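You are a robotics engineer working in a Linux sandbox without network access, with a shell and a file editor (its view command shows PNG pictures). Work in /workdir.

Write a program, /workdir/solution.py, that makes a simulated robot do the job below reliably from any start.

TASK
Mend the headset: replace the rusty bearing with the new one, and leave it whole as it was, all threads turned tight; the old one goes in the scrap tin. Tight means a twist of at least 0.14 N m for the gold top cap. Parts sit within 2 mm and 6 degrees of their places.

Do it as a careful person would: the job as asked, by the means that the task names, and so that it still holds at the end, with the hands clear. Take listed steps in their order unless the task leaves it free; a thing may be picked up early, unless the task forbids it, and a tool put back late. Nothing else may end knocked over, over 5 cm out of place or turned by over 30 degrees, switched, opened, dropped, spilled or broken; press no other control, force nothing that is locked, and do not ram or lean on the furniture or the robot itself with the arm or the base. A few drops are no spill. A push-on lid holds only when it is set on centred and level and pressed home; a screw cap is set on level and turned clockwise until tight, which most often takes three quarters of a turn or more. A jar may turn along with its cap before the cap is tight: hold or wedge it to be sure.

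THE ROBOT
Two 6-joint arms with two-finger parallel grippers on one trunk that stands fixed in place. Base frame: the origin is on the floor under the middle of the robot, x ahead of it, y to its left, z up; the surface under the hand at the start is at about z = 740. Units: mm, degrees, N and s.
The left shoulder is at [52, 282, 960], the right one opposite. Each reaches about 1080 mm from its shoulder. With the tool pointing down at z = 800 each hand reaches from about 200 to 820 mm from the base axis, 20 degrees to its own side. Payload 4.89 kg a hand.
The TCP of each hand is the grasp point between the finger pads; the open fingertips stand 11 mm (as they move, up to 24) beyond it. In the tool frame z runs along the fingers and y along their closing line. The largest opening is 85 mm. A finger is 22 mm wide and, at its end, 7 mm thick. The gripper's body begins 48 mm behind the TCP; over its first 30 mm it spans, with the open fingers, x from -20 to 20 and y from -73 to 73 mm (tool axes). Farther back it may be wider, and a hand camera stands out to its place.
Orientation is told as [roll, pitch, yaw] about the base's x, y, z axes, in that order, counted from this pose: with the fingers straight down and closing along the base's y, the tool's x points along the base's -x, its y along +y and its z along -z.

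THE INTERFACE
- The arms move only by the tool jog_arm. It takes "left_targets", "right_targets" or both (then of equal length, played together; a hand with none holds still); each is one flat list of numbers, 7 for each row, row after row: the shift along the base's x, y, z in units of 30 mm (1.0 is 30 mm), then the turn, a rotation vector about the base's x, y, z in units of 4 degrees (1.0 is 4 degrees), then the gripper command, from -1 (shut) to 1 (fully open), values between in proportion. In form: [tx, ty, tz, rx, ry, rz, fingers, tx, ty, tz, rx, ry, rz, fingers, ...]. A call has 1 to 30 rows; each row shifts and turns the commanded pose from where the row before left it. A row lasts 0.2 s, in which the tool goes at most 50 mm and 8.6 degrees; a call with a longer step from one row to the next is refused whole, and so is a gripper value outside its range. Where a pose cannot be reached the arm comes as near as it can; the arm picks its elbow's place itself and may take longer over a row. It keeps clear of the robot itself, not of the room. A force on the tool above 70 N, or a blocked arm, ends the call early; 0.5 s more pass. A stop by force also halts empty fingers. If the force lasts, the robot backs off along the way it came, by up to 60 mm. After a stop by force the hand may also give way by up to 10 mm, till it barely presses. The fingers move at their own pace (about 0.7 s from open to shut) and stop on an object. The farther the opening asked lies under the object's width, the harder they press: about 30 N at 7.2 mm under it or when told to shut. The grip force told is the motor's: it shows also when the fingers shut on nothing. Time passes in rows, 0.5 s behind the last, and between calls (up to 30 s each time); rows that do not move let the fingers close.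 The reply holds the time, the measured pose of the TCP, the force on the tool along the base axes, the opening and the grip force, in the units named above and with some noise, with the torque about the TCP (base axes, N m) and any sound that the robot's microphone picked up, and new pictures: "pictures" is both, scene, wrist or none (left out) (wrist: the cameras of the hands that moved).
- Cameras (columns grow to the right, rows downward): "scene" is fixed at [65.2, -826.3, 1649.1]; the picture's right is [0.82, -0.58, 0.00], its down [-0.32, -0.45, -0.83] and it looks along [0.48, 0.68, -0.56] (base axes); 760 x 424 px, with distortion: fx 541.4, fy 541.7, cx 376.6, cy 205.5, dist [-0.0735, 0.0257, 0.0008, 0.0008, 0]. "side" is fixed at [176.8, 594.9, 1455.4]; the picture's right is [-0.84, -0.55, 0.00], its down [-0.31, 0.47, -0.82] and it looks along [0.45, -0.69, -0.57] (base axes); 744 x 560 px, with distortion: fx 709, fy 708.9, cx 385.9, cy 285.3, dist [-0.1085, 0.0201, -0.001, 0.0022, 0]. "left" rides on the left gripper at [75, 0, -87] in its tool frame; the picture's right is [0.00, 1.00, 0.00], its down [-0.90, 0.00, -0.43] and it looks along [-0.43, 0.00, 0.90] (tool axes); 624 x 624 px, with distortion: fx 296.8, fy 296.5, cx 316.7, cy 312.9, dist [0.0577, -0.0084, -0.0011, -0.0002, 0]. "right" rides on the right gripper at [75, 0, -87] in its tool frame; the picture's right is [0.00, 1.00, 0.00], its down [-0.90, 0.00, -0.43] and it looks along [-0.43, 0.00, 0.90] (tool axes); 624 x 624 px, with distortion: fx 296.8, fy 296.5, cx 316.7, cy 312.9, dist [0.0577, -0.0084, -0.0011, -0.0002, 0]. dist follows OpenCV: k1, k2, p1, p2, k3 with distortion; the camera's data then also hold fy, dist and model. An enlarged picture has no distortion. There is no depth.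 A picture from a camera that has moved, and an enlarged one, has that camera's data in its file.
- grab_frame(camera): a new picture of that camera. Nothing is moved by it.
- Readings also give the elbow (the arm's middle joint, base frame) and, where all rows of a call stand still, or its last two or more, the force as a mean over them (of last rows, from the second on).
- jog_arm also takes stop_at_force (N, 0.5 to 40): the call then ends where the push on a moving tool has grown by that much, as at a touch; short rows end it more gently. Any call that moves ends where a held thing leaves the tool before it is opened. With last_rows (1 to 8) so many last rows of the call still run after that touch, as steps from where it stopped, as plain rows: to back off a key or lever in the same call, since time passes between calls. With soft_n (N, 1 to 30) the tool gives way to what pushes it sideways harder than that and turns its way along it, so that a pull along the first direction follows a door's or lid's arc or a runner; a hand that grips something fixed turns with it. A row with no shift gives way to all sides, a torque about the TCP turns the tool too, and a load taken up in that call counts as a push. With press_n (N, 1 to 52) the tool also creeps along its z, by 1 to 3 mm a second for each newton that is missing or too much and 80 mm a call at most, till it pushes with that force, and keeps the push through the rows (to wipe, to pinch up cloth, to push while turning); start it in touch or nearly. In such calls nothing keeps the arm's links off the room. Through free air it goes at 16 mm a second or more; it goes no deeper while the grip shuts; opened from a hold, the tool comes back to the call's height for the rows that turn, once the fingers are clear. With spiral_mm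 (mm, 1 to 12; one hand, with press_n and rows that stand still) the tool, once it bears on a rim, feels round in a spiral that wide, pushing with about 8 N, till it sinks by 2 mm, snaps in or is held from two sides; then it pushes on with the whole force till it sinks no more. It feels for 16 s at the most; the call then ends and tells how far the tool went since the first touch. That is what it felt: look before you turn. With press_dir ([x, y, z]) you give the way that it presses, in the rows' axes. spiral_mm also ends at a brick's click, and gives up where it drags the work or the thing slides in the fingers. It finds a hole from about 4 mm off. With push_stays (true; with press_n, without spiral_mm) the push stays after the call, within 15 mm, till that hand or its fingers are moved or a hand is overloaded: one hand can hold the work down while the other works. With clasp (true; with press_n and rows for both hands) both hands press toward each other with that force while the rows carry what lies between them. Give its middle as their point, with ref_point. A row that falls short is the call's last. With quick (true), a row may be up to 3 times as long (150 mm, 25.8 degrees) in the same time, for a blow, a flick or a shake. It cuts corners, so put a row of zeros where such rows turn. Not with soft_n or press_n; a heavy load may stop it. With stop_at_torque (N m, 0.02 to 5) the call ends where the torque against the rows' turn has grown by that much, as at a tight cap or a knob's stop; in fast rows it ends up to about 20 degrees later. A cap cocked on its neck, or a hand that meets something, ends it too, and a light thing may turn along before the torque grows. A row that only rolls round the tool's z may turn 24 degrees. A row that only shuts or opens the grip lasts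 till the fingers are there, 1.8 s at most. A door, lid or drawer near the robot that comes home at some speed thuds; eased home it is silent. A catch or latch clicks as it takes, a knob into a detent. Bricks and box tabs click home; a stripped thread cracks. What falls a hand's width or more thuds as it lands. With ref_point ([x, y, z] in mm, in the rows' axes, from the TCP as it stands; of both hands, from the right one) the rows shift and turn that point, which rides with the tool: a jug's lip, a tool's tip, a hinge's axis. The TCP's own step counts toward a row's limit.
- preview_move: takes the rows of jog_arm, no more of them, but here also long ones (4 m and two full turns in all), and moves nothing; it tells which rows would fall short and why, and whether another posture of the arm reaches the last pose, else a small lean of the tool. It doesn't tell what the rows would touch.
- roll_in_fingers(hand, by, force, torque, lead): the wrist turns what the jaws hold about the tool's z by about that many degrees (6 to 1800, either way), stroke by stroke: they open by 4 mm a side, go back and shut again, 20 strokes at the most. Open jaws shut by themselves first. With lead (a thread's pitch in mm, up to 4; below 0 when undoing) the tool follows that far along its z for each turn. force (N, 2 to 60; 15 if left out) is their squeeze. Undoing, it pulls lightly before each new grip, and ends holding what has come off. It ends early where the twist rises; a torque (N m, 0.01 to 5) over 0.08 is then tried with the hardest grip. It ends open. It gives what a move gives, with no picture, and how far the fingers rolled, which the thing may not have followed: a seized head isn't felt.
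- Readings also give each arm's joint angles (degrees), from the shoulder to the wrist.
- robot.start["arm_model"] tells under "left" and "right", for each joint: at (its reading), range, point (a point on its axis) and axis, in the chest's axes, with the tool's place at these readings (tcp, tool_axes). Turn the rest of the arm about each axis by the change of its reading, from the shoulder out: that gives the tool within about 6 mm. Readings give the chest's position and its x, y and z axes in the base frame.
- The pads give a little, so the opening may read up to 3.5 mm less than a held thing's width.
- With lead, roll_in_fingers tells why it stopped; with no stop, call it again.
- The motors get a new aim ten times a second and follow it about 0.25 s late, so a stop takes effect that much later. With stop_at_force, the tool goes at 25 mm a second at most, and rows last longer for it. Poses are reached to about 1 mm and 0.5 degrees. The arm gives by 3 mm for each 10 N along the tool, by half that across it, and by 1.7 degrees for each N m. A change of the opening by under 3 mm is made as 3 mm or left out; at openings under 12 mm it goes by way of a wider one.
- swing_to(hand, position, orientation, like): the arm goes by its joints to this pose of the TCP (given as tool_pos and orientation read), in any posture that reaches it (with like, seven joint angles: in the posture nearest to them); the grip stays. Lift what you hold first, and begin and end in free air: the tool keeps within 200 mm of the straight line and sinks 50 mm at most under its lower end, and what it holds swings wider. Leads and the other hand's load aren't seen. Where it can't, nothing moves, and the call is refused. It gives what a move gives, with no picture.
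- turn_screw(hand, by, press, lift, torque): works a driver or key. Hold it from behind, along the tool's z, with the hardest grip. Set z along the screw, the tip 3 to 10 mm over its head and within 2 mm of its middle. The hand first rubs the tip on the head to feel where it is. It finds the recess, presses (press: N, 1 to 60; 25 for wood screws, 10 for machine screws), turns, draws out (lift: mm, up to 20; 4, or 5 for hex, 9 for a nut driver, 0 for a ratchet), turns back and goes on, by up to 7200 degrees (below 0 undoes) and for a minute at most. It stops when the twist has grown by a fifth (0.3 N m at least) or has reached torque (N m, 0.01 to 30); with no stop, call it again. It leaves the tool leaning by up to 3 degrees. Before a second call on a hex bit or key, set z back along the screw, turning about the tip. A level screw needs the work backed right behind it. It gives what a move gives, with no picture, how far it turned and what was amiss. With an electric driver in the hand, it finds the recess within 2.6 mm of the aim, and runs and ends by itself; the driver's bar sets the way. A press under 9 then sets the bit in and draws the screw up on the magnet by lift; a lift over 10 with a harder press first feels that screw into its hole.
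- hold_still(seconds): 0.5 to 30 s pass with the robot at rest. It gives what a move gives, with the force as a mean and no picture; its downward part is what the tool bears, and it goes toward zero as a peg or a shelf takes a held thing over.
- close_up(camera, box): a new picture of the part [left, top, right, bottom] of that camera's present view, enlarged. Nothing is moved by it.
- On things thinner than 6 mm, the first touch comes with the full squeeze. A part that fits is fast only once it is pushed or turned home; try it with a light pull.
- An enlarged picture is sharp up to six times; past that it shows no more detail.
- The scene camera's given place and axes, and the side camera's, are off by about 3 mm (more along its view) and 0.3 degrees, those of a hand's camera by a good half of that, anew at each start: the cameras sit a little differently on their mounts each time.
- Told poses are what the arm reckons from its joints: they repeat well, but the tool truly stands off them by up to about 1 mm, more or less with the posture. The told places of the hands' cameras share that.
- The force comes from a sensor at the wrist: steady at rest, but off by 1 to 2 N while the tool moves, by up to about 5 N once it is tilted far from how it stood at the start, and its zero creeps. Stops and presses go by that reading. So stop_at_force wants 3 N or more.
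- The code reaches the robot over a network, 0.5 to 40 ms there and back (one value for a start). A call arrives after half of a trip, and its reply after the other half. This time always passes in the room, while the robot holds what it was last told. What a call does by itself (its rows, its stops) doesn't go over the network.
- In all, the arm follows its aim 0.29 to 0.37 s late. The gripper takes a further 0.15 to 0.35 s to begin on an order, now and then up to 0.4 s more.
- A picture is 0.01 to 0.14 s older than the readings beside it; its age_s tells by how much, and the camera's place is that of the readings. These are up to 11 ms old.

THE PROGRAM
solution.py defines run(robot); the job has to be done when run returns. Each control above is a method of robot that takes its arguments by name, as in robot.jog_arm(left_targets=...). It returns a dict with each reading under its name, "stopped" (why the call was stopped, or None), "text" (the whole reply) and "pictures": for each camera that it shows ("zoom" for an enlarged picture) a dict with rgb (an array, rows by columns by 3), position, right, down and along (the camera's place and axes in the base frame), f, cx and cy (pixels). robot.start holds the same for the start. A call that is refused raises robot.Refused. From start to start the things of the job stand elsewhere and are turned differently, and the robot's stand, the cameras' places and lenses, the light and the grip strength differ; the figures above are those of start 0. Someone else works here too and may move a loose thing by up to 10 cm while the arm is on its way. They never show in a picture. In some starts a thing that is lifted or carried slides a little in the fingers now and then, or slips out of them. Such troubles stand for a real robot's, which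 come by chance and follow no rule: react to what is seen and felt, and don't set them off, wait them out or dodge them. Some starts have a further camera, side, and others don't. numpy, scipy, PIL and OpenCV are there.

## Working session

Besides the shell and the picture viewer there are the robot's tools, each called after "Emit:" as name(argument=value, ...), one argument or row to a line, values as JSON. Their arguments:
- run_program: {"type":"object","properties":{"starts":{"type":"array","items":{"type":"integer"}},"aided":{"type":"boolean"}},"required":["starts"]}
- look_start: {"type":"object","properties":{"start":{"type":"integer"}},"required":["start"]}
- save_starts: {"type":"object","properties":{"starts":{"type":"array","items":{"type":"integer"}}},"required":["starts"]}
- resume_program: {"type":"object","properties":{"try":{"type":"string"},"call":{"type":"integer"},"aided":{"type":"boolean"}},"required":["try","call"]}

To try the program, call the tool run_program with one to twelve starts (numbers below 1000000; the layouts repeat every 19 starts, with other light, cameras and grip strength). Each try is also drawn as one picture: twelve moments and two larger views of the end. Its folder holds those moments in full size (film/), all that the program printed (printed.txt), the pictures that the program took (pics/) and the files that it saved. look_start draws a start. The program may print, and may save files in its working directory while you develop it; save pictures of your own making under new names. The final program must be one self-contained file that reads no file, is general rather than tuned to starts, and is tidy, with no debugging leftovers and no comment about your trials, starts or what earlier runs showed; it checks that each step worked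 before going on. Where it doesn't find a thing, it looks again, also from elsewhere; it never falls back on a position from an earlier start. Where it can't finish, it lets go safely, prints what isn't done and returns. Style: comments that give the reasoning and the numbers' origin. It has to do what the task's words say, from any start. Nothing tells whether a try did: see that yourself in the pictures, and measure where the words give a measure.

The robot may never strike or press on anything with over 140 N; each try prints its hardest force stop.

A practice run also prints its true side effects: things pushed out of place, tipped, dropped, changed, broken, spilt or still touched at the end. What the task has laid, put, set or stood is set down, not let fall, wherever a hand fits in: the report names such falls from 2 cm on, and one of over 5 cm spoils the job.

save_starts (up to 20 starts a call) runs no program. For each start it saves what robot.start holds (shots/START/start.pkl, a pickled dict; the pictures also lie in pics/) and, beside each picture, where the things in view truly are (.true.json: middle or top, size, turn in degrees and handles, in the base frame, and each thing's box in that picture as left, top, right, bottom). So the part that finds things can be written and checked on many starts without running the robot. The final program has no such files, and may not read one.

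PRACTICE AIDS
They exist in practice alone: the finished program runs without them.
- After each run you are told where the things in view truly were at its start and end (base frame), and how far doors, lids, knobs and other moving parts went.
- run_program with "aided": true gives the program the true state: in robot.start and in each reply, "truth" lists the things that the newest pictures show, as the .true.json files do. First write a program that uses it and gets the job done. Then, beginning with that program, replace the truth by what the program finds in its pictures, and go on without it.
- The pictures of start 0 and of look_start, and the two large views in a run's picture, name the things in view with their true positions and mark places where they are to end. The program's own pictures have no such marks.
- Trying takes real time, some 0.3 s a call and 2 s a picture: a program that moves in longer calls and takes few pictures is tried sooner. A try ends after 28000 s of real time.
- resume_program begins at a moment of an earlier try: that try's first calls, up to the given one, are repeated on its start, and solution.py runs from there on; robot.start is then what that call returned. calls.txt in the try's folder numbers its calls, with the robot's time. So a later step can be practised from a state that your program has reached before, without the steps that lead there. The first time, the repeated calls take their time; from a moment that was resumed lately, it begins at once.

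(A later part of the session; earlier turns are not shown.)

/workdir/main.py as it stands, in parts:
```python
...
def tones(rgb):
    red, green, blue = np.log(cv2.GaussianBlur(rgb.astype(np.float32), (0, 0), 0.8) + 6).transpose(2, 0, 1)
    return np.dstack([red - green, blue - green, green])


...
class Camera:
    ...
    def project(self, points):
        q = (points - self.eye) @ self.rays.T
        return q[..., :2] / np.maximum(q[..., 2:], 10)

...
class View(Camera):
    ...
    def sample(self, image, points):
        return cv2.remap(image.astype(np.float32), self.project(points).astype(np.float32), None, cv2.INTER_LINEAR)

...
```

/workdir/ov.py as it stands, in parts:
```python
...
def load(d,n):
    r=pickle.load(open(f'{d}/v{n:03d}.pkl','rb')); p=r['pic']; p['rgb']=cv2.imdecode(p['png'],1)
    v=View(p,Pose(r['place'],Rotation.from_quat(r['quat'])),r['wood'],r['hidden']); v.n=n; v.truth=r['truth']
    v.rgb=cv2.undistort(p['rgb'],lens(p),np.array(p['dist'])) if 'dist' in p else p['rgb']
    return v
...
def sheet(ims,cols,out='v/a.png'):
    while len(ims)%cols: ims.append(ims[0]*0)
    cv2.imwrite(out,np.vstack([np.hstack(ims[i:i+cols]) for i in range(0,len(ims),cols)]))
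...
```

View /workdir/v/a.png

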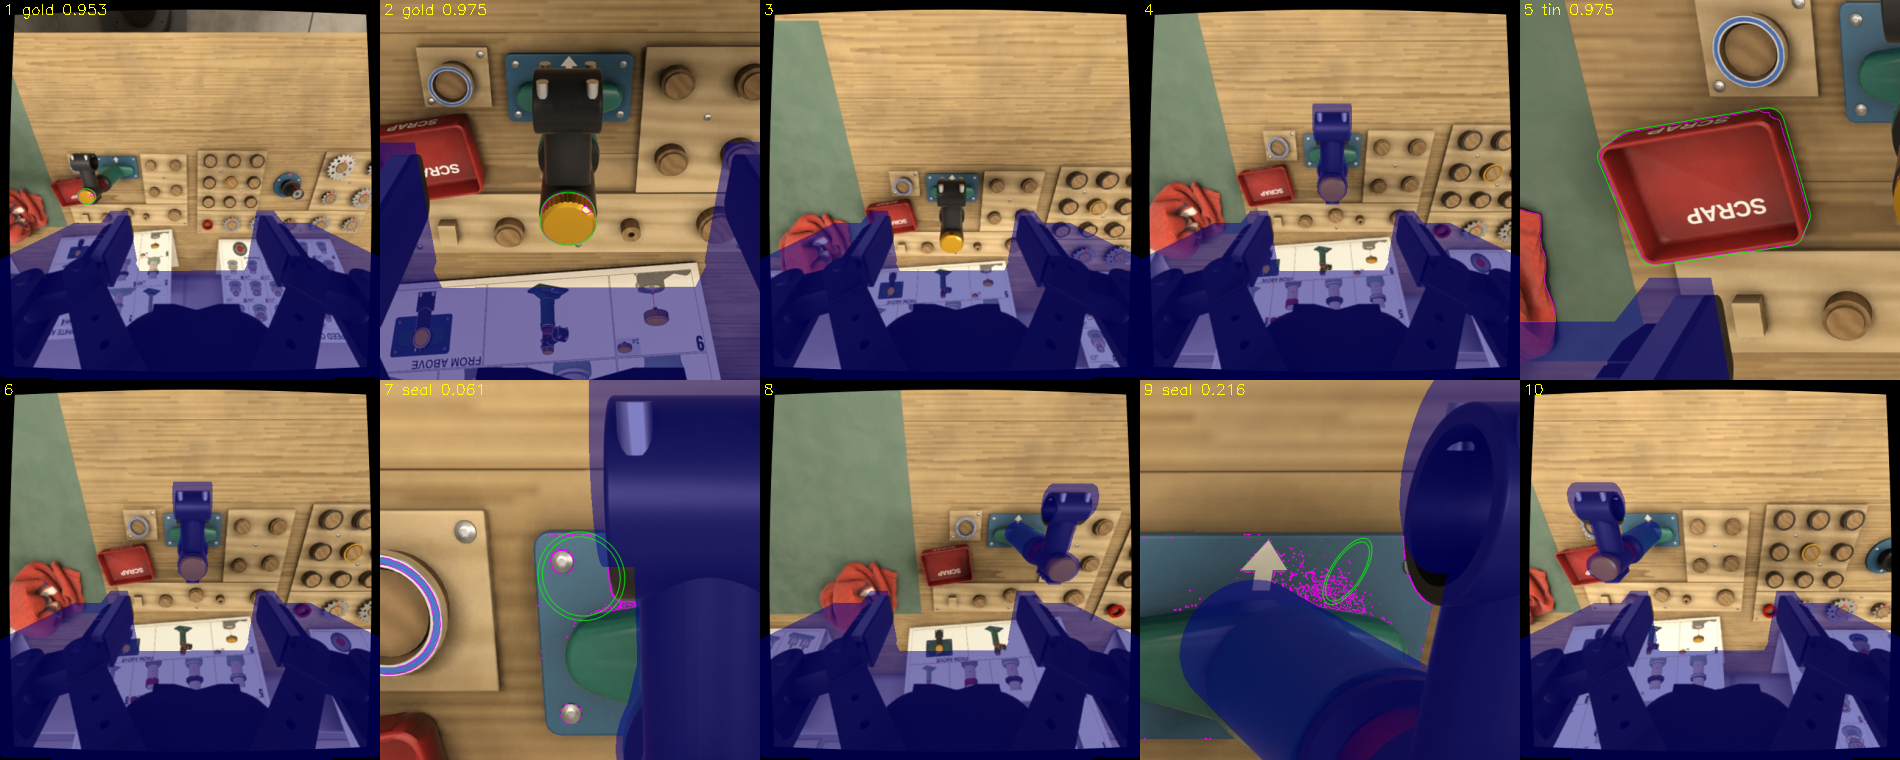

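```bash
cd /workdir && sed -E 's/the force on the tool changed by as much.*//; s/, /,/g; s/ +/ /g' runs/012_start4/log.txt | cut -c1-170 | tail -n 130
```

```text
 194.6 c131 . l 1 [652.3,190.6,808.6] [0.1,-0.1,-0.4] F [-1.3,0.2,0.3] Tz -0.02 w 52.8 j6 8.6 
 197.5 c132 . l 11 [854.5,75.2,951.6] [0.3,0.2,0.1] F [-0.6,-0.4,0.2] Tz -0.01 w 52.8 j6 14.8 
 198.6 c133 . l 2 [854.7,76.4,888.4] [-0.4,-0.1,-0.4] F [-0.3,0.3,0.5] Tz 0.01 w 52.8 j6 14.0 
 199.4 c134 . l 1 [855.3,74.7,888.3] [0.1,-0.3,0.1] F [-0.6,0.4,0.2] Tz 0.0 w 52.8 j6 14.8 
 200.7 c135 . l 1 [854.8,75.1,887.5] [0.2,-0.1,0.1] F [-0.5,0.0,0.5] Tz 0.0 w 44.8 j6 14.8 
 201.8 c136 . l 2 {'stop_at_force': 8} [854.5,75.2,882.4] [0.2,0.0,0.1] F [0.1,0.0,0.7] Tz 0.0 w 44.8 j6 14.8 
 203.8 c137 . l 7 {'stop_at_force': 4} [855.0,75.0,876.0] [0.3,-0.1,0.1] F [-0.2,0.2,1.8] Tz 0.01 w 44.8 j6 14.8 STOP stopped in row 7 (left hand): 
 204.7 c138 . l 1 [855.0,75.1,876.0] [0.2,-0.1,0.1] F [-0.4,0.0,1.3] Tz 0.0 w 44.8 j6 14.8 
 206.0 c139 . l 1 [855.2,74.9,876.8] [0.2,-0.1,0.1] F [-0.4,0.2,2.3] Tz 0.01 w 41.0 j6 14.7 
 208.1 c140 . l 7 [854.6,75.1,953.2] [0.2,-0.1,0.1] F [-0.3,0.2,-0.1] Tz -0.01 w 41.0 j6 14.8 
 208.1 c140 < take_off 
 208.1 c140 > check_grip rusty bearing
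 208.1 c141 < check_grip True v18 a0.96 grip <[ 0.1 -0. -22.1] yaw0.0 tilt1.9> abs <[854.7 75.2 931.1] yaw0.1 tilt2.0> TRUE [855. 75. 932.] yaw0.0 tilt0
 208.1 c141 > scrap rusty bearing
 208.1 c141 > plan_release rusty bearing 46
 208.1 c141 < plan_release <[915.2 -90.3 777.3] yaw14.9 tilt30.0> 
 210.6 c142 . l 8 [903.4,-83.1,927.3] [-0.1,-29.8,15.0] F [0.2,-0.4,-0.3] Tz 0.05 w 41.0 j6 38.7 
 210.6 c142 > see_tin [925.9 -87.4 740. ]
 210.6 c143 < see_tin True v19 a0.98 <[927.5 -86.7 739.8] yaw99.8 tilt0.0> [([927.0,-88.0,744.0],-80.0),([927.0,-88.0,754.0],-80.0)]
 210.6 c143 > set_down rusty bearing <[915.2 -90.3 777.3] yaw14.9 tilt30.0> 46
 212.7 c144 . l 6 [915.9,-90.5,823.2] [0.2,-30.4,14.8] F [-0.1,0.0,-0.4] Tz 0.02 w 41.0 j6 38.6 
 215.1 c145 . l 9 {'stop_at_force': 8} [915.6,-90.2,782.3] [0.2,-30.4,14.8] F [0.6,-0.1,-0.1] Tz 0.04 w 41.0 j6 38.6 
 217.2 c146 . l 12 {'stop_at_force': 4} [915.4,-90.3,776.1] [0.2,-30.3,14.8] F [0.3,0.1,0.4] Tz 0.02 w 41.0 j6 38.6 STOP stopped in row 8 (left hand): 
 218.7 c147 . l 1 [915.4,-90.3,776.1] [0.2,-30.3,14.8] F [0.2,-0.1,0.2] Tz 0.03 w 46.4 j6 38.6 
 220.1 c148 . l 4 [893.4,-96.3,815.0] [0.2,-30.4,14.8] F [0.2,-0.1,-0.8] Tz 0.03 w 46.4 j6 39.6 
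 220.1 c148 < set_down True 
 222.0 c149 . l 6 [903.3,-82.8,927.0] [0.0,-29.7,14.9] F [0.1,0.0,0.3] Tz 0.02 w 46.4 j6 38.6 
 222.0 c149 > see_tin [925.9 -87.4 740. ]
 222.0 c150 < see_tin True v20 a0.98 <[927.5 -86.8 739.8] yaw99.9 tilt0.0> [([927.0,-88.0,744.0],-80.0),([927.0,-88.0,754.0],-80.0)]
 222.0 c150 < scrap True 
 222.0 c150 < carry 
 222.0 c150 > carry new bearing slide_on
 222.0 c150 > pick_up new bearing
 222.0 c150 > locate new bearing
 222.0 c150 > plan_grasp new bearing <[837.1 -35.1 762.4] yaw1.2 tilt0.0>
 222.0 c150 < plan_grasp (<[837.1 -35.1 784.3] yaw-0.1 tilt0.0> 55) 
 223.7 c151 . l 1 [903.4,-82.7,926.9] [0.0,-29.8,14.9] F [0.0,0.0,0.4] Tz 0.02 w 55.5 j6 38.6 
 226.6 c152 . l 11 [837.0,-35.6,829.9] [-0.1,-0.1,0.1] F [-0.5,0.1,-0.3] Tz 0.0 w 55.5 j6 22.0 
 226.6 c152 > recognise new bearing [837.1 -35.1 766.4]
 226.6 c153 < recognise (<[838.2 -36. 761.5] yaw0.1 tilt0.0> 0.98) v21 TRUE [838. -37. 762.] yaw0.0 tilt0
 226.6 c153 < locate <[838.2 -36. 761.5] yaw0.1 tilt0.0> 
 226.6 c153 > plan_grasp new bearing <[838.2 -36. 761.5] yaw0.1 tilt0.0>
 226.6 c153 < plan_grasp (<[838.2 -36. 783.4] yaw-0.1 tilt0.0> 55) 
 227.7 c154 . l 1 [838.3,-36.1,828.4] [-0.1,-0.1,-0.4] F [-0.5,0.2,0.0] Tz 0.0 w 55.5 j6 21.4 
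 228.5 c155 . l 1 [838.1,-35.4,796.3] [0.1,0.3,0.1] F [-0.4,0.1,0.4] Tz -0.01 w 55.5 j6 21.9 
 229.4 c156 . l 1 [838.9,-36.0,796.2] [-0.1,-0.2,-0.4] F [-0.5,0.0,0.1] Tz 0.0 w 55.5 j6 21.4 
 231.0 c157 . l 5 {'stop_at_force': 5} [838.4,-36.8,783.5] [-0.1,-0.1,0.1] F [-0.5,0.4,0.3] Tz 0.0 w 55.5 j6 22.0 
 232.9 c158 . l 1 [838.4,-36.9,783.6] [-0.1,-0.1,0.1] F [-0.3,0.5,0.5] Tz -0.01 w 41.0 j6 22.0 
 234.4 c159 . l 4 [838.4,-36.4,828.4] [-0.1,-0.1,0.1] F [-0.3,0.2,0.3] Tz -0.01 w 41.0 j6 22.0 
 234.4 c159 < pick_up 
 234.4 c159 > check_grip new bearing
 234.4 c160 < check_grip True v22 a0.94 grip <[ -0.6 0. -21.7] yaw0.0 tilt0.5> abs <[837.8 -36.4 806.7] yaw0.1 tilt0.4> TRUE [838. -37. 807.] yaw0.0 tilt0
 234.4 c160 > slide_on new bearing
 234.4 c160 > bring_over new bearing
 237.2 c161 . l 10 [854.7,135.9,955.2] [0.0,0.0,0.1] F [0.0,-0.6,0.1] Tz -0.01 w 41.0 j6 10.6 
 237.2 c161 > check_grip new bearing
 237.2 c162 < check_grip True v23 a0.92 grip <[ -0.5 -0. -21.8] yaw0.0 tilt0.4> abs <[854.2 135.9 933.4] yaw0.1 tilt0.4> TRUE [855. 135. 934.] yaw0.0 tilt0
 238.4 c163 . l 2 [855.2,75.4,949.9] [0.1,0.1,-0.5] F [-0.2,0.2,-0.6] Tz -0.01 w 41.0 j6 14.1 
 239.2 c164 . l 1 [856.1,76.1,950.7] [0.1,0.1,0.1] F [-0.1,0.1,-0.2] Tz -0.02 w 41.0 j6 14.5 
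 239.2 c164 < bring_over <[855.3 75.6 950.6] yaw-0.1 tilt0.0> 
 241.3 c165 . l 7 {'stop_at_force': 6} [855.5,75.0,939.1] [0.1,0.1,0.0] F [0.2,-0.1,-0.1] Tz 0.0 w 41.0 j6 14.6 
 244.4 c166 . l 12 {'stop_at_force': 14} [855.4,74.9,883.3] [0.1,0.1,0.0] F [-0.3,0.1,0.9] Tz -0.01 w 41.0 j6 14.6 
 246.6 c167 . l 7 {'stop_at_force': 10} [855.4,74.5,879.9] [0.1,0.0,0.0] F [-0.3,0.7,1.5] Tz 0.0 w 41.0 j6 14.7 STOP stopped in row 7 (left hand): 
 247.9 c168 . l 1 [854.6,74.9,879.8] [0.1,0.0,0.1] F [-0.1,0.3,0.7] Tz 0.0 w 51.7 j6 14.6 
 247.9 c168 > press_stack 119
 248.8 c169 . l 1 [855.2,76.0,895.2] [0.1,0.0,-0.5] F [-0.1,0.0,-0.1] Tz -0.03 w 51.7 j6 14.1 
 250.0 c170 . l 1 [855.2,76.0,895.0] [0.1,0.0,-0.5] F [-0.2,0.0,0.1] Tz -0.02 w 31.5 j6 14.1 
 251.1 c171 . l 2 {'stop_at_force': 12} [855.5,75.7,887.8] [0.1,0.0,-0.5] F [-0.8,0.1,0.0] Tz 0.01 w 31.5 j6 14.1 
 253.2 c172 . l 10 {'stop_at_force': 8} [855.5,75.4,885.1] [-0.3,0.0,-0.5] F [-0.3,0.7,2.3] Tz 0.0 w 31.5 j6 14.0 STOP stopped in row 8 (left hand): 
 254.9 c173 . l 8 {'stop_at_force': 8} [855.5,75.7,885.1] [-0.6,-0.1,-0.5] F [-0.4,0.0,2.2] Tz 0.01 w 31.5 j6 13.9 STOP stopped in row 6 (left hand): 
 256.5 c174 . l 8 {'stop_at_force': 8} [855.4,75.7,885.2] [-0.4,-0.4,-0.5] F [-0.4,0.1,1.8] Tz -0.02 w 31.5 j6 13.9 STOP stopped in row 6 (left hand): 
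 257.4 c175 . l 1 [855.4,75.7,890.7] [-0.3,0.1,-0.5] F [-0.2,-0.6,0.1] Tz -0.02 w 31.5 j6 14.0 
 257.4 c175 < press_stack 122.62 
 257.4 c175 < slide_on False 
 257.4 c175 > take_off new bearing
 258.6 c176 . l 1 [855.3,75.7,890.7] [-0.3,0.1,-0.5] F [-0.4,-0.3,0.3] Tz 0.0 w 53.6 j6 14.0 
 259.7 c177 . l 2 [854.5,75.7,952.8] [0.2,-0.1,0.0] F [0.1,0.7,0.1] Tz -0.02 w 53.6 j6 14.6 
 260.8 c178 . l 2 [855.0,75.7,887.8] [0.2,0.0,0.0] F [-0.3,0.2,0.2] Tz -0.01 w 53.6 j6 14.6 
 261.8 c179 . l 1 [855.1,75.7,887.6] [0.2,0.0,0.0] F [-0.3,0.5,0.0] Tz -0.01 w 44.8 j6 14.6 
 262.9 c180 . l 2 {'stop_at_force': 8} [854.8,76.0,882.3] [0.2,0.0,0.0] F [-0.4,0.7,0.4] Tz 0.0 w 44.8 j6 14.6 
 265.1 c181 . l 7 {'stop_at_force': 4} [855.0,75.5,876.0] [0.0,-0.1,0.0] F [-0.2,-0.1,0.4] Tz -0.01 w 44.8 j6 14.5 STOP stopped in row 7 (left hand): 
 265.9 c182 . l 1 [855.0,75.5,876.0] [0.1,-0.1,0.0] F [-0.1,0.0,0.9] Tz -0.01 w 44.8 j6 14.5 
 267.8 c183 . l 1 [855.1,75.5,876.9] [0.0,-0.1,0.0] F [0.2,0.3,0.4] Tz 0.0 w 41.4 j6 14.5 
 269.9 c184 . l 7 [855.1,75.4,952.8] [0.0,0.0,0.0] F [-0.9,0.3,-0.7] Tz -0.01 w 41.4 j6 14.5 
 269.9 c184 < take_off 
 269.9 c184 > check_grip new bearing
 269.9 c185 < check_grip True v24 a0.84 grip <[ -0. 0. -20.5] yaw0.0 tilt3.4> abs <[855.1 75.4 932.3] yaw0.0 tilt3.4> TRUE [855. 75. 933.] yaw0.0 tilt5
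 269.9 c185 > slide_on new bearing
 269.9 c185 > bring_over new bearing
 271.5 c186 . l 4 [855.0,135.9,955.2] [0.0,-0.1,0.0] F [0.1,-0.3,0.0] Tz -0.01 w 41.4 j6 10.5 
 271.5 c186 > check_grip new bearing
 271.5 c187 < check_grip True v25 a0.83 grip <[ -0.1 0. -20.4] yaw0.0 tilt3.5> abs <[854.9 135.9 934.8] yaw0.0 tilt3.4> TRUE [855. 135. 935.] yaw0.0 tilt5
 272.7 c188 . l 2 [854.1,76.1,948.9] [0.0,-0.1,-0.5] F [0.3,0.0,0.2] Tz -0.02 w 41.4 j6 14.0 
 273.5 c189 . l 1 [855.1,74.8,948.7] [0.0,-0.1,0.0] F [0.1,1.0,0.3] Tz -0.01 w 41.4 j6 14.6 
 273.5 c189 < bring_over <[854.9 75.6 949.2] yaw-0.1 tilt0.0> 
 275.4 c190 . l 6 {'stop_at_force': 6} [855.3,76.0,938.0] [0.0,-0.1,0.0] F [0.1,-0.1,0.6] Tz 0.0 w 41.4 j6 14.5 
 278.5 c191 . l 12 {'stop_at_force': 14} [855.4,75.8,882.6] [0.2,0.4,0.0] F [-0.8,0.1,0.7] Tz 0.0 w 41.4 j6 14.5 
 280.3 c192 . l 6 {'stop_at_force': 10} [855.5,75.5,876.7] [0.0,-0.3,0.0] F [-0.4,0.5,6.3] Tz -0.02 w 41.4 j6 14.5 
 282.0 c193 . l 1 [855.5,75.5,876.8] [0.0,-0.3,0.0] F [-0.2,-0.1,0.6] Tz -0.01 w 51.7 j6 14.5 
 282.0 c193 > press_stack 119
 283.0 c194 . l 1 [854.8,76.1,891.4] [-0.3,0.2,0.0] F [-0.2,0.0,0.3] Tz -0.02 w 51.7 j6 14.4 
 284.2 c195 . l 1 [854.7,76.1,891.4] [-0.3,0.2,0.0] F [-0.2,0.4,0.0] Tz -0.02 w 31.5 j6 14.4 
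 285.1 c196 . l 1 {'stop_at_force': 12} [854.6,76.0,888.1] [-0.3,0.2,0.0] F [-0.1,0.7,0.3] Tz -0.01 w 31.5 j6 14.4 
 287.6 c197 . l 10 {'stop_at_force': 8} [854.5,76.0,882.0] [-0.2,0.2,0.0] F [-0.3,0.4,1.2] Tz 0.0 w 31.5 j6 14.4 STOP stopped in row 10 (left hand): 
 288.5 c198 . l 1 [854.5,76.0,887.7] [-0.3,0.1,0.0] F [-0.2,0.4,0.5] Tz -0.02 w 31.5 j6 14.4 
 288.5 c198 < press_stack 119.42 
 288.5 c198 < slide_on True 
 288.5 c198 < carry 
 288.5 c198 > carry bearing cover slide_on
 288.5 c198 > pick_up bearing cover
 288.5 c198 > locate bearing cover
 288.5 c198 > plan_grasp bearing cover <[654.3 190.7 744.1] yaw-0.4 tilt0.1>
 288.5 c198 < plan_grasp (<[654.3 190.7 761.7] yaw-0.1 tilt0.0> 59.40) 
 290.0 c199 . l 1 [854.5,76.0,887.8] [-0.3,0.1,0.0] F [-0.3,0.4,0.2] Tz -0.02 w 59.7 j6 14.4 
 293.0 c200 . l 12 [654.6,191.0,807.0] [0.2,0.2,-0.6] F [0.0,0.1,0.6] Tz -0.01 w 59.7 j6 8.4 
 293.0 c200 > recognise bearing cover [654.3 190.7 747.1]
 293.0 c201 < recognise (<[696.9 203.1 679. ] yaw158.6 tilt101.4> 0.71) v26 TRUE [685. 224. 746.] yaw-1.0 tilt0
 293.0 c201 > plan_grasp bearing cover <[696.9 203.1 679. ] yaw158.6 tilt101.4>
 293.0 c201 < plan_grasp (<[685.7 192.9 687.8] yaw-137.9 tilt60.0> 52.40) 
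 294.7 c202 . l 1 [654.5,190.9,807.0] [0.2,0.2,-0.6] F [0.0,0.2,0.7] Tz -0.01 w 52.8 j6 8.4 
 301.4 c203 . l 30 [656.5,165.9,919.8] [0.3,60.0,-137.4] F [0.5,-1.4,0.7] Tz 0.18 w 52.8 j6 -124.3 
 303.6 c204 . l 6 [658.6,163.8,759.0] [0.1,63.0,-136.8] F [1.7,-2.8,5.5] Tz 0.05 w 50.2 j6 -124.6 STOP stopped in row 6 (left hand): the force on the tool passed its limi
 303.6 c204 < locate RAISED Failure('the arm met something on its way')
 303.6 c204 < pick_up RAISED Failure('the arm met something on its way')
 303.6 c204 < carry RAISED Failure('the arm met something on its way')
 303.6 c204 > withdraw
 305.5 c205 . l 1 [659.2,164.0,758.5] [0.0,63.0,-136.9] F [0.5,-1.2,0.4] Tz 0.15 w 58.5 j6 -124.6 
 308.6 c206 . l 12 [658.4,164.9,979.7] [0.4,62.6,-136.5] F [0.1,-1.8,0.4] Tz 0.16 w 58.5 j6 -124.4 
 314.3 c207 . l 25 [706.5,75.1,1069.8] [0.0,0.1,0.1] F [-0.4,0.4,0.0] Tz -0.03 w 58.5 j6 17.7 
 314.3 c207 < withdraw 
```

```bash
cd /workdir && for s in 0 1 4 6 9 12 16; do echo start $s; grep -E "shut (stem|sleeve|cover)|^ *[0-9.]+ over" runs/009_start$s/printed.txt | cut -c1-90 | head -8; done; sed -E 's/the force on the tool changed by as much.*//; s/, /,/g; s/ +/ /g' runs/012_start4/log.txt | cut -c1-150 | sed -n 22,125p
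```

```text
start 0
  81.4 shut stem [604.9  25.  911.8] e [-0.   0.   0.1] o [-0.3 -0.1 -0.1] F [0.1 0.4 0.3]
  97.1 shut sleeve [604.9  24.7 892.4] e [ 0.  -0.  -0.1] o [ 0.1 -0.2  0. ] F [0.4 0.9 0.
 113.1 shut cover [605.3  25.4 878.2] e [0.1 0.1 0. ] o [ 0.2 -0.1  0.5] F [-0.1  0.   0.2
 155.5 over [604.8  25.  954. ] e [-0.1  0.   0.3] o [0.  0.3 0. ] F [ 0.   0.5 -0.2] Tz 0
 170.1 shut cover [465.1  25.2 763.2] e [0.  0.1 0.1] o [-0.1  0.1  0. ] F [0.4 0.  0.4] T
 173.5 over [605.4  24.9 952.9] e [ 0.2 -0.1 -0.2] o [-0.1  0.1  0. ] F [-0.2  0.3 -0.7] T
 187.6 shut sleeve [465.3 110.2 765.2] e [0.1 0.  0.1] o [-0.1  0.   0. ] F [0.2 0.3 0.2] 
 191.3 over [604.1  24.5 955.5] e [-0.5 -0.2  0.1] o [-0.1  0.   0. ] F [-0.3  0.2 -0.1] T
start 1
  86.6 shut stem [ 904.5 -175.   912.2] e [-0.1 -0.1  0.3] o [-0.1 -0.1  0.1] F [-0.4 -0.8
 103.3 shut sleeve [ 904.8 -175.1  893.2] e [-0.1  0.1  0.1] o [ 0.2 -0.1  0. ] F [ 0.3 -0
 119.5 shut cover [ 904.7 -175.   878.6] e [-0.  -0.1  0.1] o [0.1 0.  0. ] F [-0.2 -0.9  
 165.2 over [ 904.8 -174.9  964.2] e [-0.1  0.1  0. ] o [0. 0. 0.] F [ 0.8 -0.8 -0.2] Tz 0
 181.4 shut cover [ 766.  -174.7  762.8] e [ 0.   0.1 -0. ] o [ 0.  -0.1  0. ] F [ 0.7 -0.
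 184.9 over [ 904.6 -174.9  953.4] e [-0.2  0.   0.3] o [ 0.1 -0.1  0. ] F [ 0.4 -0.1  0.2
 199.6 shut sleeve [765.7 -90.3 765.3] e [-0.1 -0.1  0.2] o [0.1 0.  0. ] F [ 0.7 -0.4  0.
 203.3 over [ 904.7 -174.5  955.4] e [-0.2  0.2  0. ] o [0.1 0.  0. ] F [ 0.7 -0.3  0.2] T
start 4
  87.6 shut stem [854.9  75.4 911.7] e [0.  0.4 0.2] o [0.2 0.  0. ] F [-2.3  1.1  3.5] Tz
 103.1 shut sleeve [855.2  75.3 893.3] e [0.  0.2 0.4] o [ 0.3 -0.2  0. ] F [-0.4  3.1  0.
 119.6 shut cover [855.   75.3 878.6] e [0.  0.2 0.2] o [0.2 0.  0. ] F [-0.3  0.8  0.5] T
 178.7 over [854.5  75.  954.3] e [-0.3  0.   0.1] o [-1.9 -2.8  0.2] F [-0.4  0.   0. ] T
 194.3 shut cover [714.7  74.3 762.8] e [-0.1  0.1 -0.1] o [ 0.   0.2 -0.3] F [-0.9  0.   
 197.9 over [855.   75.4 952.1] e [ 0.   0.2 -0.3] o [ 0.   0.3 -0.3] F [-0.5  0.1 -0.3] T
 212.5 shut sleeve [715.2 160.3 765.1] e [0.1 0.1 0.1] o [ 0.   0.2 -0.3] F [-0.4 -0.3 -0.
 216.3 over [854.7  74.7 955.5] e [-0.1 -0.1  0.2] o [ 0.1  0.2 -0.4] F [-0.7  0.3  0.4] T
start 6
  87.0 shut stem [ 555.2 -225.2  911.9] e [0.  0.  0.2] o [ 0.1 -0.1 -0.2] F [ 0.6 -0.3 -0
 103.5 shut sleeve [ 555.  -224.9  892.6] e [ 0.   0.  -0.1] o [ 0.1 -0.1  0.1] F [-0.1 -0
 120.0 shut cover [ 554.6 -224.9  877.9] e [-0.1  0.  -0. ] o [ 0.1 -0.1  0.1] F [ 0.6 -0.
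 181.3 over [ 554.4 -225.2  952.6] e [-0.3 -0.1 -0.4] o [ 0.   0.  -0.3] F [-0.5 -0.6 -0.3
 196.8 shut cover [ 415.9 -224.5  762.5] e [-0.1  0.1 -0.1] o [ 0.  -0.1  0.1] F [ 0.7  0.
 200.4 over [ 555. -225.  952.] e [ 0.  -0.  -0.2] o [0.  0.  0.2] F [ 0.1 -0.2 -0.2] Tz -
 215.5 shut sleeve [ 416.2 -140.   765.4] e [0.1 0.  0.1] o [0.  0.  0.1] F [-0.2 -0.1 -0.
 219.4 over [ 555.6 -225.1  955.4] e [ 0.3 -0.1  0. ] o [0.  0.  0.2] F [0.7 0.  0.4] Tz 0
start 9
  84.3 shut stem [704.9  24.7 912. ] e [-0.  -0.1  0.2] o [0.4 0.  0.1] F [-0.5 -0.8  0.8]
  99.4 shut sleeve [704.9  25.2 893. ] e [-0.   0.1  0. ] o [-0.1  0.2  0. ] F [-0.5  0.3 
 115.7 shut cover [704.5  25.1 878.3] e [-0.1  0.1 -0. ] o [-0.2  0.   0. ] F [-0.7  0.4  
 173.8 over [704.9  25.3 953.9] e [-0.1  0.2  0. ] o [ 0.1 -0.1  0. ] F [-1.2 -0.8 -0.9] T
 188.7 shut cover [565.9  24.6 762.7] e [-0.  -0.1 -0. ] o [-0.1  0.3  0. ] F [-0.5  0.  -
 192.2 over [704.6  25.2 952.6] e [-0.2  0.1 -0.1] o [-0.1  0.3  0. ] F [-1.2  0.2 -0.4] T
 204.1 shut sleeve [564.8 110.1 765.1] e [-0.   0.   0.1] o [-0.1 -0.2  0. ] F [-0.7  0.5 
 207.8 over [704.7  24.4 955.3] e [-0.1 -0.3  0.1] o [ 0.  -0.2  0. ] F [-1.   0.5 -0.1] T
start 12
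  82.6 shut stem [555.2  75.  910.9] e [ 0.   0.  -0.1] o [ 0.3 -0.5 -0.3] F [ 0.  -0.4  0
  98.1 shut sleeve [555.1  74.9 892.8] e [0. 0. 0.] o [0.1 0.1 0.2] F [ 0.1 -0.1  0.2] Tz 
 114.1 shut cover [554.9  74.8 878.3] e [-0.  -0.   0.1] o [ 0.1  0.  -0.1] F [-0.7  0.2  
 158.5 over [555.   75.2 953.3] e [ 0.   0.1 -0.3] o [0.2 0.2 0.4] F [-0.4  0.  -0.5] Tz 0
 173.0 shut cover [415.3  75.6 762.6] e [ 0.1  0.2 -0.1] o [-0.3 -0.1 -0.2] F [-0.2 -0.3  
 176.4 over [554.5  74.9 952.1] e [-0.2 -0.  -0.2] o [-0.3 -0.1 -0.2] F [-0.5 -0.8 -0.8] T
 192.4 shut sleeve [413.1 160.2 765. ] e [-0.2  0.1  0. ] o [ 0.2  0.1 -0.2] F [0.1 0.2 0.
 196.0 over [554.6  74.7 954.4] e [-0.2 -0.2 -0.3] o [ 0.2  0.1 -0.2] F [-0.4  0.4 -0.2] T
start 16
  90.2 shut stem [804.9  25.3 911.7] e [0.  0.1 0.2] o [0.1 0.  0. ] F [-1.8 -2.2  1.1] Tz
 107.2 shut sleeve [805.3  25.  893.1] e [ 0.1 -0.   0. ] o [0.1 0.3 0. ] F [ 1.3  0.1 -0.
 125.2 shut cover [805.4  24.9 878.3] e [ 0.1 -0.1  0.1] o [-0.1  0.2  0. ] F [0.9 0.  0.9
 170.8 over [804.7  24.8 953.5] e [-0.2 -0.1  0. ] o [ 0.  -0.1  0. ] F [ 0.2 -0.2  0.1] T
 186.5 shut cover [ 665.6 -144.9  762.5] e [ 0.1  0.  -0.1] o [0.1 0.  0. ] F [ 1.3 -0.3  
 190.5 over [805.   24.6 952.4] e [ 0.  -0.4 -0.1] o [0.1 0.1 0. ] F [ 0.  -2.2  1.2] Tz 0
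 204.3 shut sleeve [664.2 279.5 765.2] e [ 0.  -0.1  0.1] o [0.1 0.1 0. ] F [ 0.7 -0.6  0.
 208.8 over [804.2  24.5 954.6] e [-0.4 -0.2 -0.3] o [0.1 0.1 0. ] F [ 1.1 -0.5  0.4] Tz 0
 20.6 c20 . l 1 [834.4,75.9,1060.0] [-0.1,0.1,0.2] F [0.2,-0.2,-0.3] Tz 0.0 w 85.1 j6 15.0 
 21.5 c21 . r 1 [379.9,-560.1,1199.9] [-0.1,0.0,-0.2] F [-0.1,0.2,0.6] Tz -0.01 w 85.1 j6 -46.0 
 21.5 c21 < survey foot [853.6 75.7 740. ] heading -0.1 left
 21.5 c21 > gauge_headset
 23.4 c22 . l 1 [834.2,75.9,1060.3] [-0.1,0.1,0.2] F [0.0,0.0,-0.3] Tz -0.01 w 0.0 j6 15.0 
 24.6 c23 . l 3 [853.0,75.5,975.6] [0.3,-0.4,-0.3] F [-0.1,0.1,-0.2] Tz 0.01 w 0.0 j6 14.4 
 26.1 c24 . l 1 [853.0,75.4,975.1] [0.3,-0.4,-0.3] F [-0.3,-0.4,0.3] Tz 0.0 w 46.0 j6 14.4 
 26.9 c25 . l 1 [853.8,74.6,974.9] [0.3,-0.4,0.2] F [-0.1,0.1,0.6] Tz 0.0 w 46.0 j6 14.9 
 28.0 c26 . l 2 [853.8,74.6,975.0] [0.3,-0.4,0.2] F [-0.5,0.1,0.4] Tz 0.0 w 46.0 j6 14.9 
 28.0 c27 > feel_cap
 29.0 c28 . l 1 [854.8,76.9,973.2] [0.3,-0.4,0.2] F [-0.8,0.1,0.3] Tz 0.01 w 46.0 j6 14.7 
 31.1 c29 . l 1 [854.5,77.0,973.4] [0.3,-0.4,0.2] F [-0.8,0.0,0.3] Tz 0.0 w 0.0 j6 14.7 
 32.1 c30 . l 2 {'stop_at_force': 8} [854.3,76.9,963.0] [0.3,-0.4,0.2] F [-0.6,0.2,0.7] Tz 0.01 w 0.0 j6 14.7 
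 34.2 c31 . l 9 {'stop_at_force': 4} [854.4,76.8,957.5] [0.3,-0.4,0.2] F [-0.3,0.2,1.1] Tz 0.01 w 0.0 j6 14.7 STOP stopped in row 8 (left hand): 
 35.1 c32 . l 1 [854.4,77.0,972.3] [0.3,-0.4,0.2] F [-0.1,0.0,0.0] Tz 0.0 w 0.0 j6 14.7 
 35.1 c32 < feel_cap 0.17 
 36.5 c33 . l 1 [854.4,77.0,972.6] [0.3,-0.4,0.2] F [-0.5,-0.3,-0.2] Tz 0.0 w 46.7 j6 14.7 
 38.8 c34 . l 8 [854.4,77.0,972.5] [0.3,-0.2,-179.3] F [-0.1,-0.3,0.5] Tz -0.02 w 46.7 j6 -165.0 
 39.9 c35 . l 2 [854.4,77.0,972.7] [0.3,-0.2,-179.2] F [-0.3,-0.5,0.2] Tz -0.01 w 46.7 j6 -164.8 
 39.9 c36 < gauge_headset foot [854.8 75.6 739.8] heading -0.1 left
 39.9 c36 > carry gold top cap lay_aside
 39.9 c36 > take_off gold top cap
 39.9 c36 > unscrew
 41.5 c37 . l 1 [854.4,77.0,972.7] [0.3,-0.2,-179.2] F [-0.2,-0.4,0.3] Tz -0.01 w 43.7 j6 -164.8 
 42.3 c38 . l 1 [854.4,77.0,972.7] [0.3,-0.2,-179.2] F [-0.1,-0.7,0.2] Tz -0.01 w 43.7 j6 -164.8 
 43.8 c39 . l 4 [854.7,75.7,950.0] [0.3,-0.2,-179.2] F [0.1,0.3,0.7] Tz 0.01 w 43.7 j6 -164.7 
 45.9 c40 . l 1 [854.7,75.8,950.0] [0.3,-0.2,-179.3] F [0.2,1.0,0.8] Tz 0.03 w 33.8 j6 -164.9 
 47.4 c41 . l 4 [854.7,75.7,950.1] [0.2,-0.2,-149.3] F [0.5,-0.2,2.8] Tz -0.03 w 33.8 j6 -134.8 
 50.6 c42 . l 13 [854.9,75.9,951.1] [0.3,-0.3,150.4] F [-0.3,0.0,0.2] Tz -0.03 w 33.8 j6 164.8 
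 50.6 c42 > cap_is_caught
 51.7 c43 . l 2 [854.9,75.9,951.1] [0.3,-0.3,150.4] F [-0.4,-0.1,0.3] Tz 0.0 w 33.8 j6 164.8 
 53.0 c44 . l 3 [854.9,75.9,951.2] [0.3,-0.3,150.4] F [-1.3,0.6,-8.1] Tz 0.01 w 33.8 j6 164.8 
 53.8 c45 . l 1 [854.9,75.9,951.1] [0.3,-0.3,150.4] F [-1.3,0.2,-1.6] Tz 0.0 w 33.8 j6 164.8 
 53.8 c45 < cap_is_caught True 
 55.1 c46 . l 1 [854.9,75.9,951.2] [0.3,-0.3,150.4] F [-0.1,0.2,0.0] Tz 0.0 w 44.1 j6 164.8 
 58.6 c47 . l 14 [854.8,75.6,950.7] [0.1,-0.4,-179.5] F [-0.6,0.0,0.9] Tz 0.01 w 44.1 j6 -165.0 
 60.1 c48 . l 4 [854.8,75.7,950.8] [0.1,-0.4,-179.4] F [-0.3,-0.1,0.6] Tz 0.01 w 44.1 j6 -164.9 
 62.0 c49 . l 1 [854.9,75.7,950.9] [0.1,-0.4,-179.4] F [-0.9,-0.2,1.0] Tz 0.01 w 35.0 j6 -164.9 
 63.6 c50 . l 4 [854.9,75.6,951.0] [0.1,-0.3,-149.3] F [-0.4,-0.2,0.3] Tz -0.02 w 35.0 j6 -134.8 
 66.9 c51 . l 13 [854.8,75.9,951.7] [0.2,-0.4,150.8] F [-0.7,-0.2,0.0] Tz -0.03 w 35.0 j6 165.3 
 66.9 c51 > cap_is_caught
 67.9 c52 . l 2 [854.8,75.9,951.7] [0.2,-0.4,150.7] F [-0.6,-0.2,0.2] Tz 0.01 w 35.0 j6 165.2 
 69.2 c53 . l 3 [854.8,75.9,951.7] [0.2,-0.5,150.7] F [-1.5,0.1,-8.1] Tz 0.0 w 35.0 j6 165.3 
 70.0 c54 . l 1 [854.8,75.9,951.7] [0.2,-0.5,150.7] F [-1.5,0.1,-3.9] Tz 0.0 w 35.0 j6 165.3 
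 70.0 c54 < cap_is_caught True 
 71.7 c55 . l 1 [854.8,75.8,951.7] [0.2,-0.4,150.7] F [-0.3,-0.1,0.2] Tz -0.01 w 44.5 j6 165.2 
 75.2 c56 . l 14 [854.8,75.9,952.3] [0.2,-0.4,-179.8] F [-0.7,0.2,0.4] Tz 0.0 w 44.5 j6 -165.3 
 76.7 c57 . l 4 [854.7,75.8,951.1] [0.2,-0.4,-179.6] F [-0.3,0.0,0.3] Tz 0.0 w 44.5 j6 -165.2 
 77.9 c58 . l 1 [854.7,75.9,951.3] [0.1,-0.4,-179.7] F [-0.2,0.6,0.7] Tz -0.01 w 35.0 j6 -165.2 
 79.4 c59 . l 4 [854.7,75.9,951.4] [0.1,-0.3,-149.4] F [-0.7,0.4,0.5] Tz -0.03 w 35.0 j6 -134.9 
 82.8 c60 . l 13 [854.8,75.7,952.3] [0.2,-0.2,150.7] F [0.6,2.5,-0.4] Tz -0.02 w 35.0 j6 165.2 
 82.8 c60 > cap_is_caught
 83.8 c61 . l 2 [854.8,75.7,952.3] [0.1,-0.3,150.8] F [0.7,2.5,-0.2] Tz -0.02 w 35.0 j6 165.3 
 85.1 c62 . l 3 [854.8,75.7,952.3] [0.1,-0.4,150.8] F [0.9,2.5,-3.6] Tz -0.02 w 35.0 j6 165.3 
 86.0 c63 . l 1 [854.8,75.7,952.3] [0.1,-0.3,150.8] F [0.8,2.6,0.0] Tz -0.02 w 35.0 j6 165.3 
 86.0 c63 < cap_is_caught True 
 87.2 c64 . l 1 [854.7,75.4,953.2] [0.1,-0.3,150.8] F [-0.5,0.5,0.2] Tz 0.0 w 44.5 j6 165.3 
 90.7 c65 . l 14 [854.7,75.4,952.7] [0.2,-0.4,-179.7] F [-0.5,-0.3,0.1] Tz -0.01 w 44.5 j6 -165.2 
 92.1 c66 . l 4 [854.8,75.5,952.8] [0.2,-0.4,-179.5] F [-0.4,-0.2,0.3] Tz 0.0 w 44.5 j6 -165.1 
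 93.4 c67 . l 1 [854.8,75.8,952.9] [0.1,-0.4,-179.5] F [-0.5,1.1,0.6] Tz 0.0 w 33.8 j6 -165.0 
 94.9 c68 . l 4 [854.8,75.7,953.0] [0.1,-0.4,-149.8] F [-0.3,0.0,0.2] Tz -0.03 w 33.8 j6 -135.3 
 98.1 c69 . l 13 [854.7,75.9,953.7] [0.2,-0.4,150.2] F [-0.3,0.3,0.7] Tz -0.04 w 33.8 j6 164.7 
 98.1 c69 > cap_is_caught
 99.2 c70 . l 2 [854.7,75.9,953.7] [0.2,-0.4,150.2] F [-0.4,0.3,0.4] Tz 0.0 w 33.8 j6 164.7 
 100.5 c71 . l 3 [854.8,75.9,953.7] [0.2,-0.4,150.2] F [-1.3,0.5,-8.0] Tz 0.0 w 33.8 j6 164.7 
 101.3 c72 . l 1 [854.7,75.9,953.7] [0.2,-0.4,150.2] F [-1.7,0.5,-1.9] Tz 0.0 w 33.8 j6 164.7 
 101.3 c72 < cap_is_caught True 
 102.6 c73 . l 1 [854.8,75.8,954.1] [0.2,-0.4,150.2] F [-0.3,0.2,0.2] Tz -0.01 w 44.1 j6 164.7 
 106.1 c74 . l 14 [854.8,75.8,954.1] [0.2,-0.4,-179.3] F [-0.4,0.1,-0.1] Tz -0.01 w 44.1 j6 -164.8 
 107.5 c75 . l 4 [855.1,75.5,953.0] [0.2,-0.4,-179.1] F [-0.2,0.4,-0.1] Tz 0.0 w 44.1 j6 -164.7 
 109.4 c76 . l 1 [855.1,75.6,953.2] [0.2,-0.4,-179.3] F [0.2,-0.1,0.5] Tz -0.02 w 35.0 j6 -164.9 
 110.9 c77 . l 4 [855.1,75.6,953.3] [0.1,-0.4,-149.3] F [-0.4,0.2,0.0] Tz -0.04 w 35.0 j6 -134.9 
 114.2 c78 . l 13 [854.8,75.4,954.5] [0.1,-0.3,150.7] F [-0.6,0.3,0.0] Tz -0.01 w 35.0 j6 165.2 
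 114.2 c78 > cap_is_caught
 115.2 c79 . l 2 [854.7,75.4,954.5] [0.1,-0.3,150.7] F [-0.6,0.3,0.0] Tz -0.01 w 35.0 j6 165.2 
 116.5 c80 . l 3 [854.7,75.4,957.2] [0.1,-0.3,150.6] F [-0.5,0.1,0.0] Tz -0.01 w 35.0 j6 165.2 
 117.3 c81 . l 1 [854.8,75.6,954.4] [0.1,-0.3,150.7] F [-0.2,0.2,0.2] Tz -0.01 w 35.0 j6 165.2 
 117.3 c81 < cap_is_caught False 
 117.3 c81 < unscrew 
 118.2 c82 . l 1 [854.9,75.5,965.5] [0.1,-0.3,150.7] F [0.0,0.3,-0.7] Tz -0.01 w 35.0 j6 165.2 
 118.2 c82 < take_off 
 118.2 c82 > check_grip gold top cap
 118.2 c83 < check_grip True v14 a0.99 grip <[ 0.3 0. -25.8] yaw0.0 tilt0.1> abs <[854.5 75.7 939.7] yaw150.7 tilt0.4> TRUE [855. 75. 940.] yaw210.0 t
 118.2 c83 > lay_aside gold top cap
 118.2 c83 > plan_release gold top cap 44
 118.2 c83 < plan_release <[663.3 75.7 775.5] yaw-0.1 tilt0.0> 
 118.2 c83 > set_down gold top cap <[663.3 75.7 775.5] yaw-0.1 tilt0.0> 44
 123.9 c84 . l 24 [663.3,75.2,821.5] [0.0,0.2,-0.1] F [0.1,0.5,0.0] Tz 0.0 w 35.0 j6 18.5 
 126.4 c85 . l 9 {'stop_at_force': 8} [662.8,75.5,779.5] [0.0,0.2,-0.1] F [-0.6,0.0,-0.2] Tz 0.01 w 35.0 j6 18.5 
 128.0 c86 . l 11 {'stop_at_force': 4} [663.1,75.4,775.1] [0.0,0.2,-0.1] F [-0.8,0.2,0.5] Tz 0.0 w 35.0 j6 18.5 STOP stopped in row 5 (left hand): 
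 129.0 c87 . l 1 [663.1,75.3,775.1] [0.0,0.2,-0.1] F [-0.6,0.2,0.1] Tz 0.01 w 44.5 j6 18.5 
 130.5 c88 . l 4 [662.6,75.5,820.0] [0.0,0.2,-0.1] F [0.0,-0.3,0.0] Tz -0.02 w 44.5 j6 18.5 
 130.5 c88 < set_down True 
 130.5 c88 < lay_aside True 
 130.5 c88 < carry 
 130.5 c88 > carry stem lay_aside
 130.5 c88 > take_off stem
 131.8 c89 . l 1 [662.6,75.4,820.1] [0.0,0.2,-0.1] F [0.2,-0.2,0.3] Tz -0.02 w 48.3 j6 18.5 
 134.4 c90 . l 10 [854.8,76.0,956.2] [0.0,0.3,-0.1] F [-0.9,0.2,-0.3] Tz -0.01 w 48.3 j6 14.4 
 135.3 c91 . l 1 [854.4,75.1,952.3] [0.3,-0.4,-0.1] F [0.0,0.2,0.3] Tz -0.01 w 48.3 j6 14.6 
 136.2 c92 . l 1 [854.9,76.1,952.4] [-0.2,-0.2,-0.1] F [-0.3,-0.1,0.1] Tz -0.01 w 48.3 j6 14.4 
 137.2 c93 . l 2 [854.4,75.2,910.6] [0.0,0.2,-0.1] F [-0.1,0.3,0.5] Tz 0.01 w 48.3 j6 14.5 
 138.1 c94 . l 1 [855.8,75.9,911.6] [0.0,0.2,-0.1] F [0.2,0.0,0.0] Tz -0.01 w 48.3 j6 14.4 
 140.0 c95 . l 1 [855.7,75.8,911.9] [0.0,0.1,-0.1] F [0.0,0.1,0.2] Tz 0.0 w 36.9 j6 14.4 
```

```bash
cd /workdir && cat > t7.py <<'EOF'
from ov import *
np.set_printoptions(suppress=True,precision=2,linewidth=200)
ims=[]
for s,H in ((0,(605,25)),(1,(905,-175)),(15,(555,-225)),(4,(855,75))):
    d=f'runs/012_start{s}'
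    for f in sorted(glob.glob(d+'/v*.pkl'))[2:14]:
        v=load(d,int(f[-7:-4]))
        if abs(v.focal-297)>10 or v.eye[2]>1200: continue
        c=np.array([H[0]-17,H[1]-112,766.])
        p=v.project(c); y,x=np.mgrid[-22:23,-22:23]; t=v.tones[int(p[1])+y,int(p[0])+x].reshape(-1,3); t=t[np.argsort(-t[:,1])[:100]]
        pl=v.sample(v.tones,np.array([[[H[0]-30,H[1]+k,746] for k in (-45,-40,40,45)]]))[0]
        print(s,v.n,np.median(t,0),t.std(0),'plate',pl.mean(0))
        im=v.rgb[int(p[1])-40:int(p[1])+40,int(p[0])-40:int(p[0])+100]; ims.append(cv2.resize(im,None,fx=3,fy=3,interpolation=0)[...,::-1])
sheet(ims[:16],4)
EOF
python3 t7.py
```

```text
0 3 [-0.21  0.49 -0.19] [0.01 0.02 0.06] plate [-0.52  0.51 -0.7 ]
0 4 [-0.23  0.51 -0.13] [0.01 0.02 0.04] plate [-0.45  0.49 -0.47]
0 6 [-0.23  0.51 -0.13] [0.01 0.01 0.05] plate [-0.45  0.49 -0.47]
0 8 [-0.23  0.51 -0.24] [0.01 0.02 0.09] plate [-0.46  0.5  -0.49]
0 10 [-0.21  0.48 -0.05] [0.02 0.03 0.13] plate [-0.5   0.51 -0.35]
0 11 [-0.2   0.5  -0.28] [0.02 0.02 0.07] plate [-0.59  0.54 -0.63]
0 12 [-0.27  0.54  0.  ] [0.01 0.01 0.04] plate [-0.32  0.44 -0.25]
1 7 [-0.21  0.48 -0.34] [0.01 0.02 0.05] plate [-0.56  0.54 -0.78]
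1 8 [-0.23  0.5  -0.33] [0.01 0.02 0.05] plate [-0.46  0.5  -0.59]
1 10 [-0.23  0.5  -0.33] [0.01 0.02 0.06] plate [-0.46  0.5  -0.59]
1 13 [-0.23  0.5  -0.21] [0.01 0.02 0.08] plate [-0.46  0.5  -0.44]
15 3 [-0.22  0.49 -0.26] [0.01 0.01 0.08] plate [-0.55  0.53 -0.73]
15 4 [-0.24  0.51 -0.26] [0.01 0.02 0.05] plate [-0.48  0.51 -0.61]
15 6 [-0.24  0.5  -0.12] [0.01 0.01 0.05] plate [-0.49  0.51 -0.44]
15 8 [-0.24  0.51 -0.27] [0.02 0.02 0.08] plate [-0.48  0.51 -0.59]
15 10 [-0.24  0.5  -0.26] [0.02 0.02 0.06] plate [-0.51  0.51 -0.58]
15 12 [-0.22  0.48 -0.19] [0.02 0.04 0.13] plate [-0.51  0.52 -0.56]
15 13 [-0.22  0.47 -0.15] [0.02 0.02 0.08] plate [-0.59  0.56 -0.57]
15 14 [-0.27  0.54  0.01] [0.01 0.02 0.05] plate [-0.33  0.45 -0.28]
4 7 [-0.23  0.5  -0.32] [0.01 0.01 0.04] plate [-0.56  0.53 -0.82]
4 8 [-0.26  0.53 -0.11] [0.02 0.02 0.08] plate [-0.48  0.5  -0.49]
4 10 [-0.25  0.52 -0.17] [0.01 0.01 0.04] plate [-0.47  0.51 -0.57]
```

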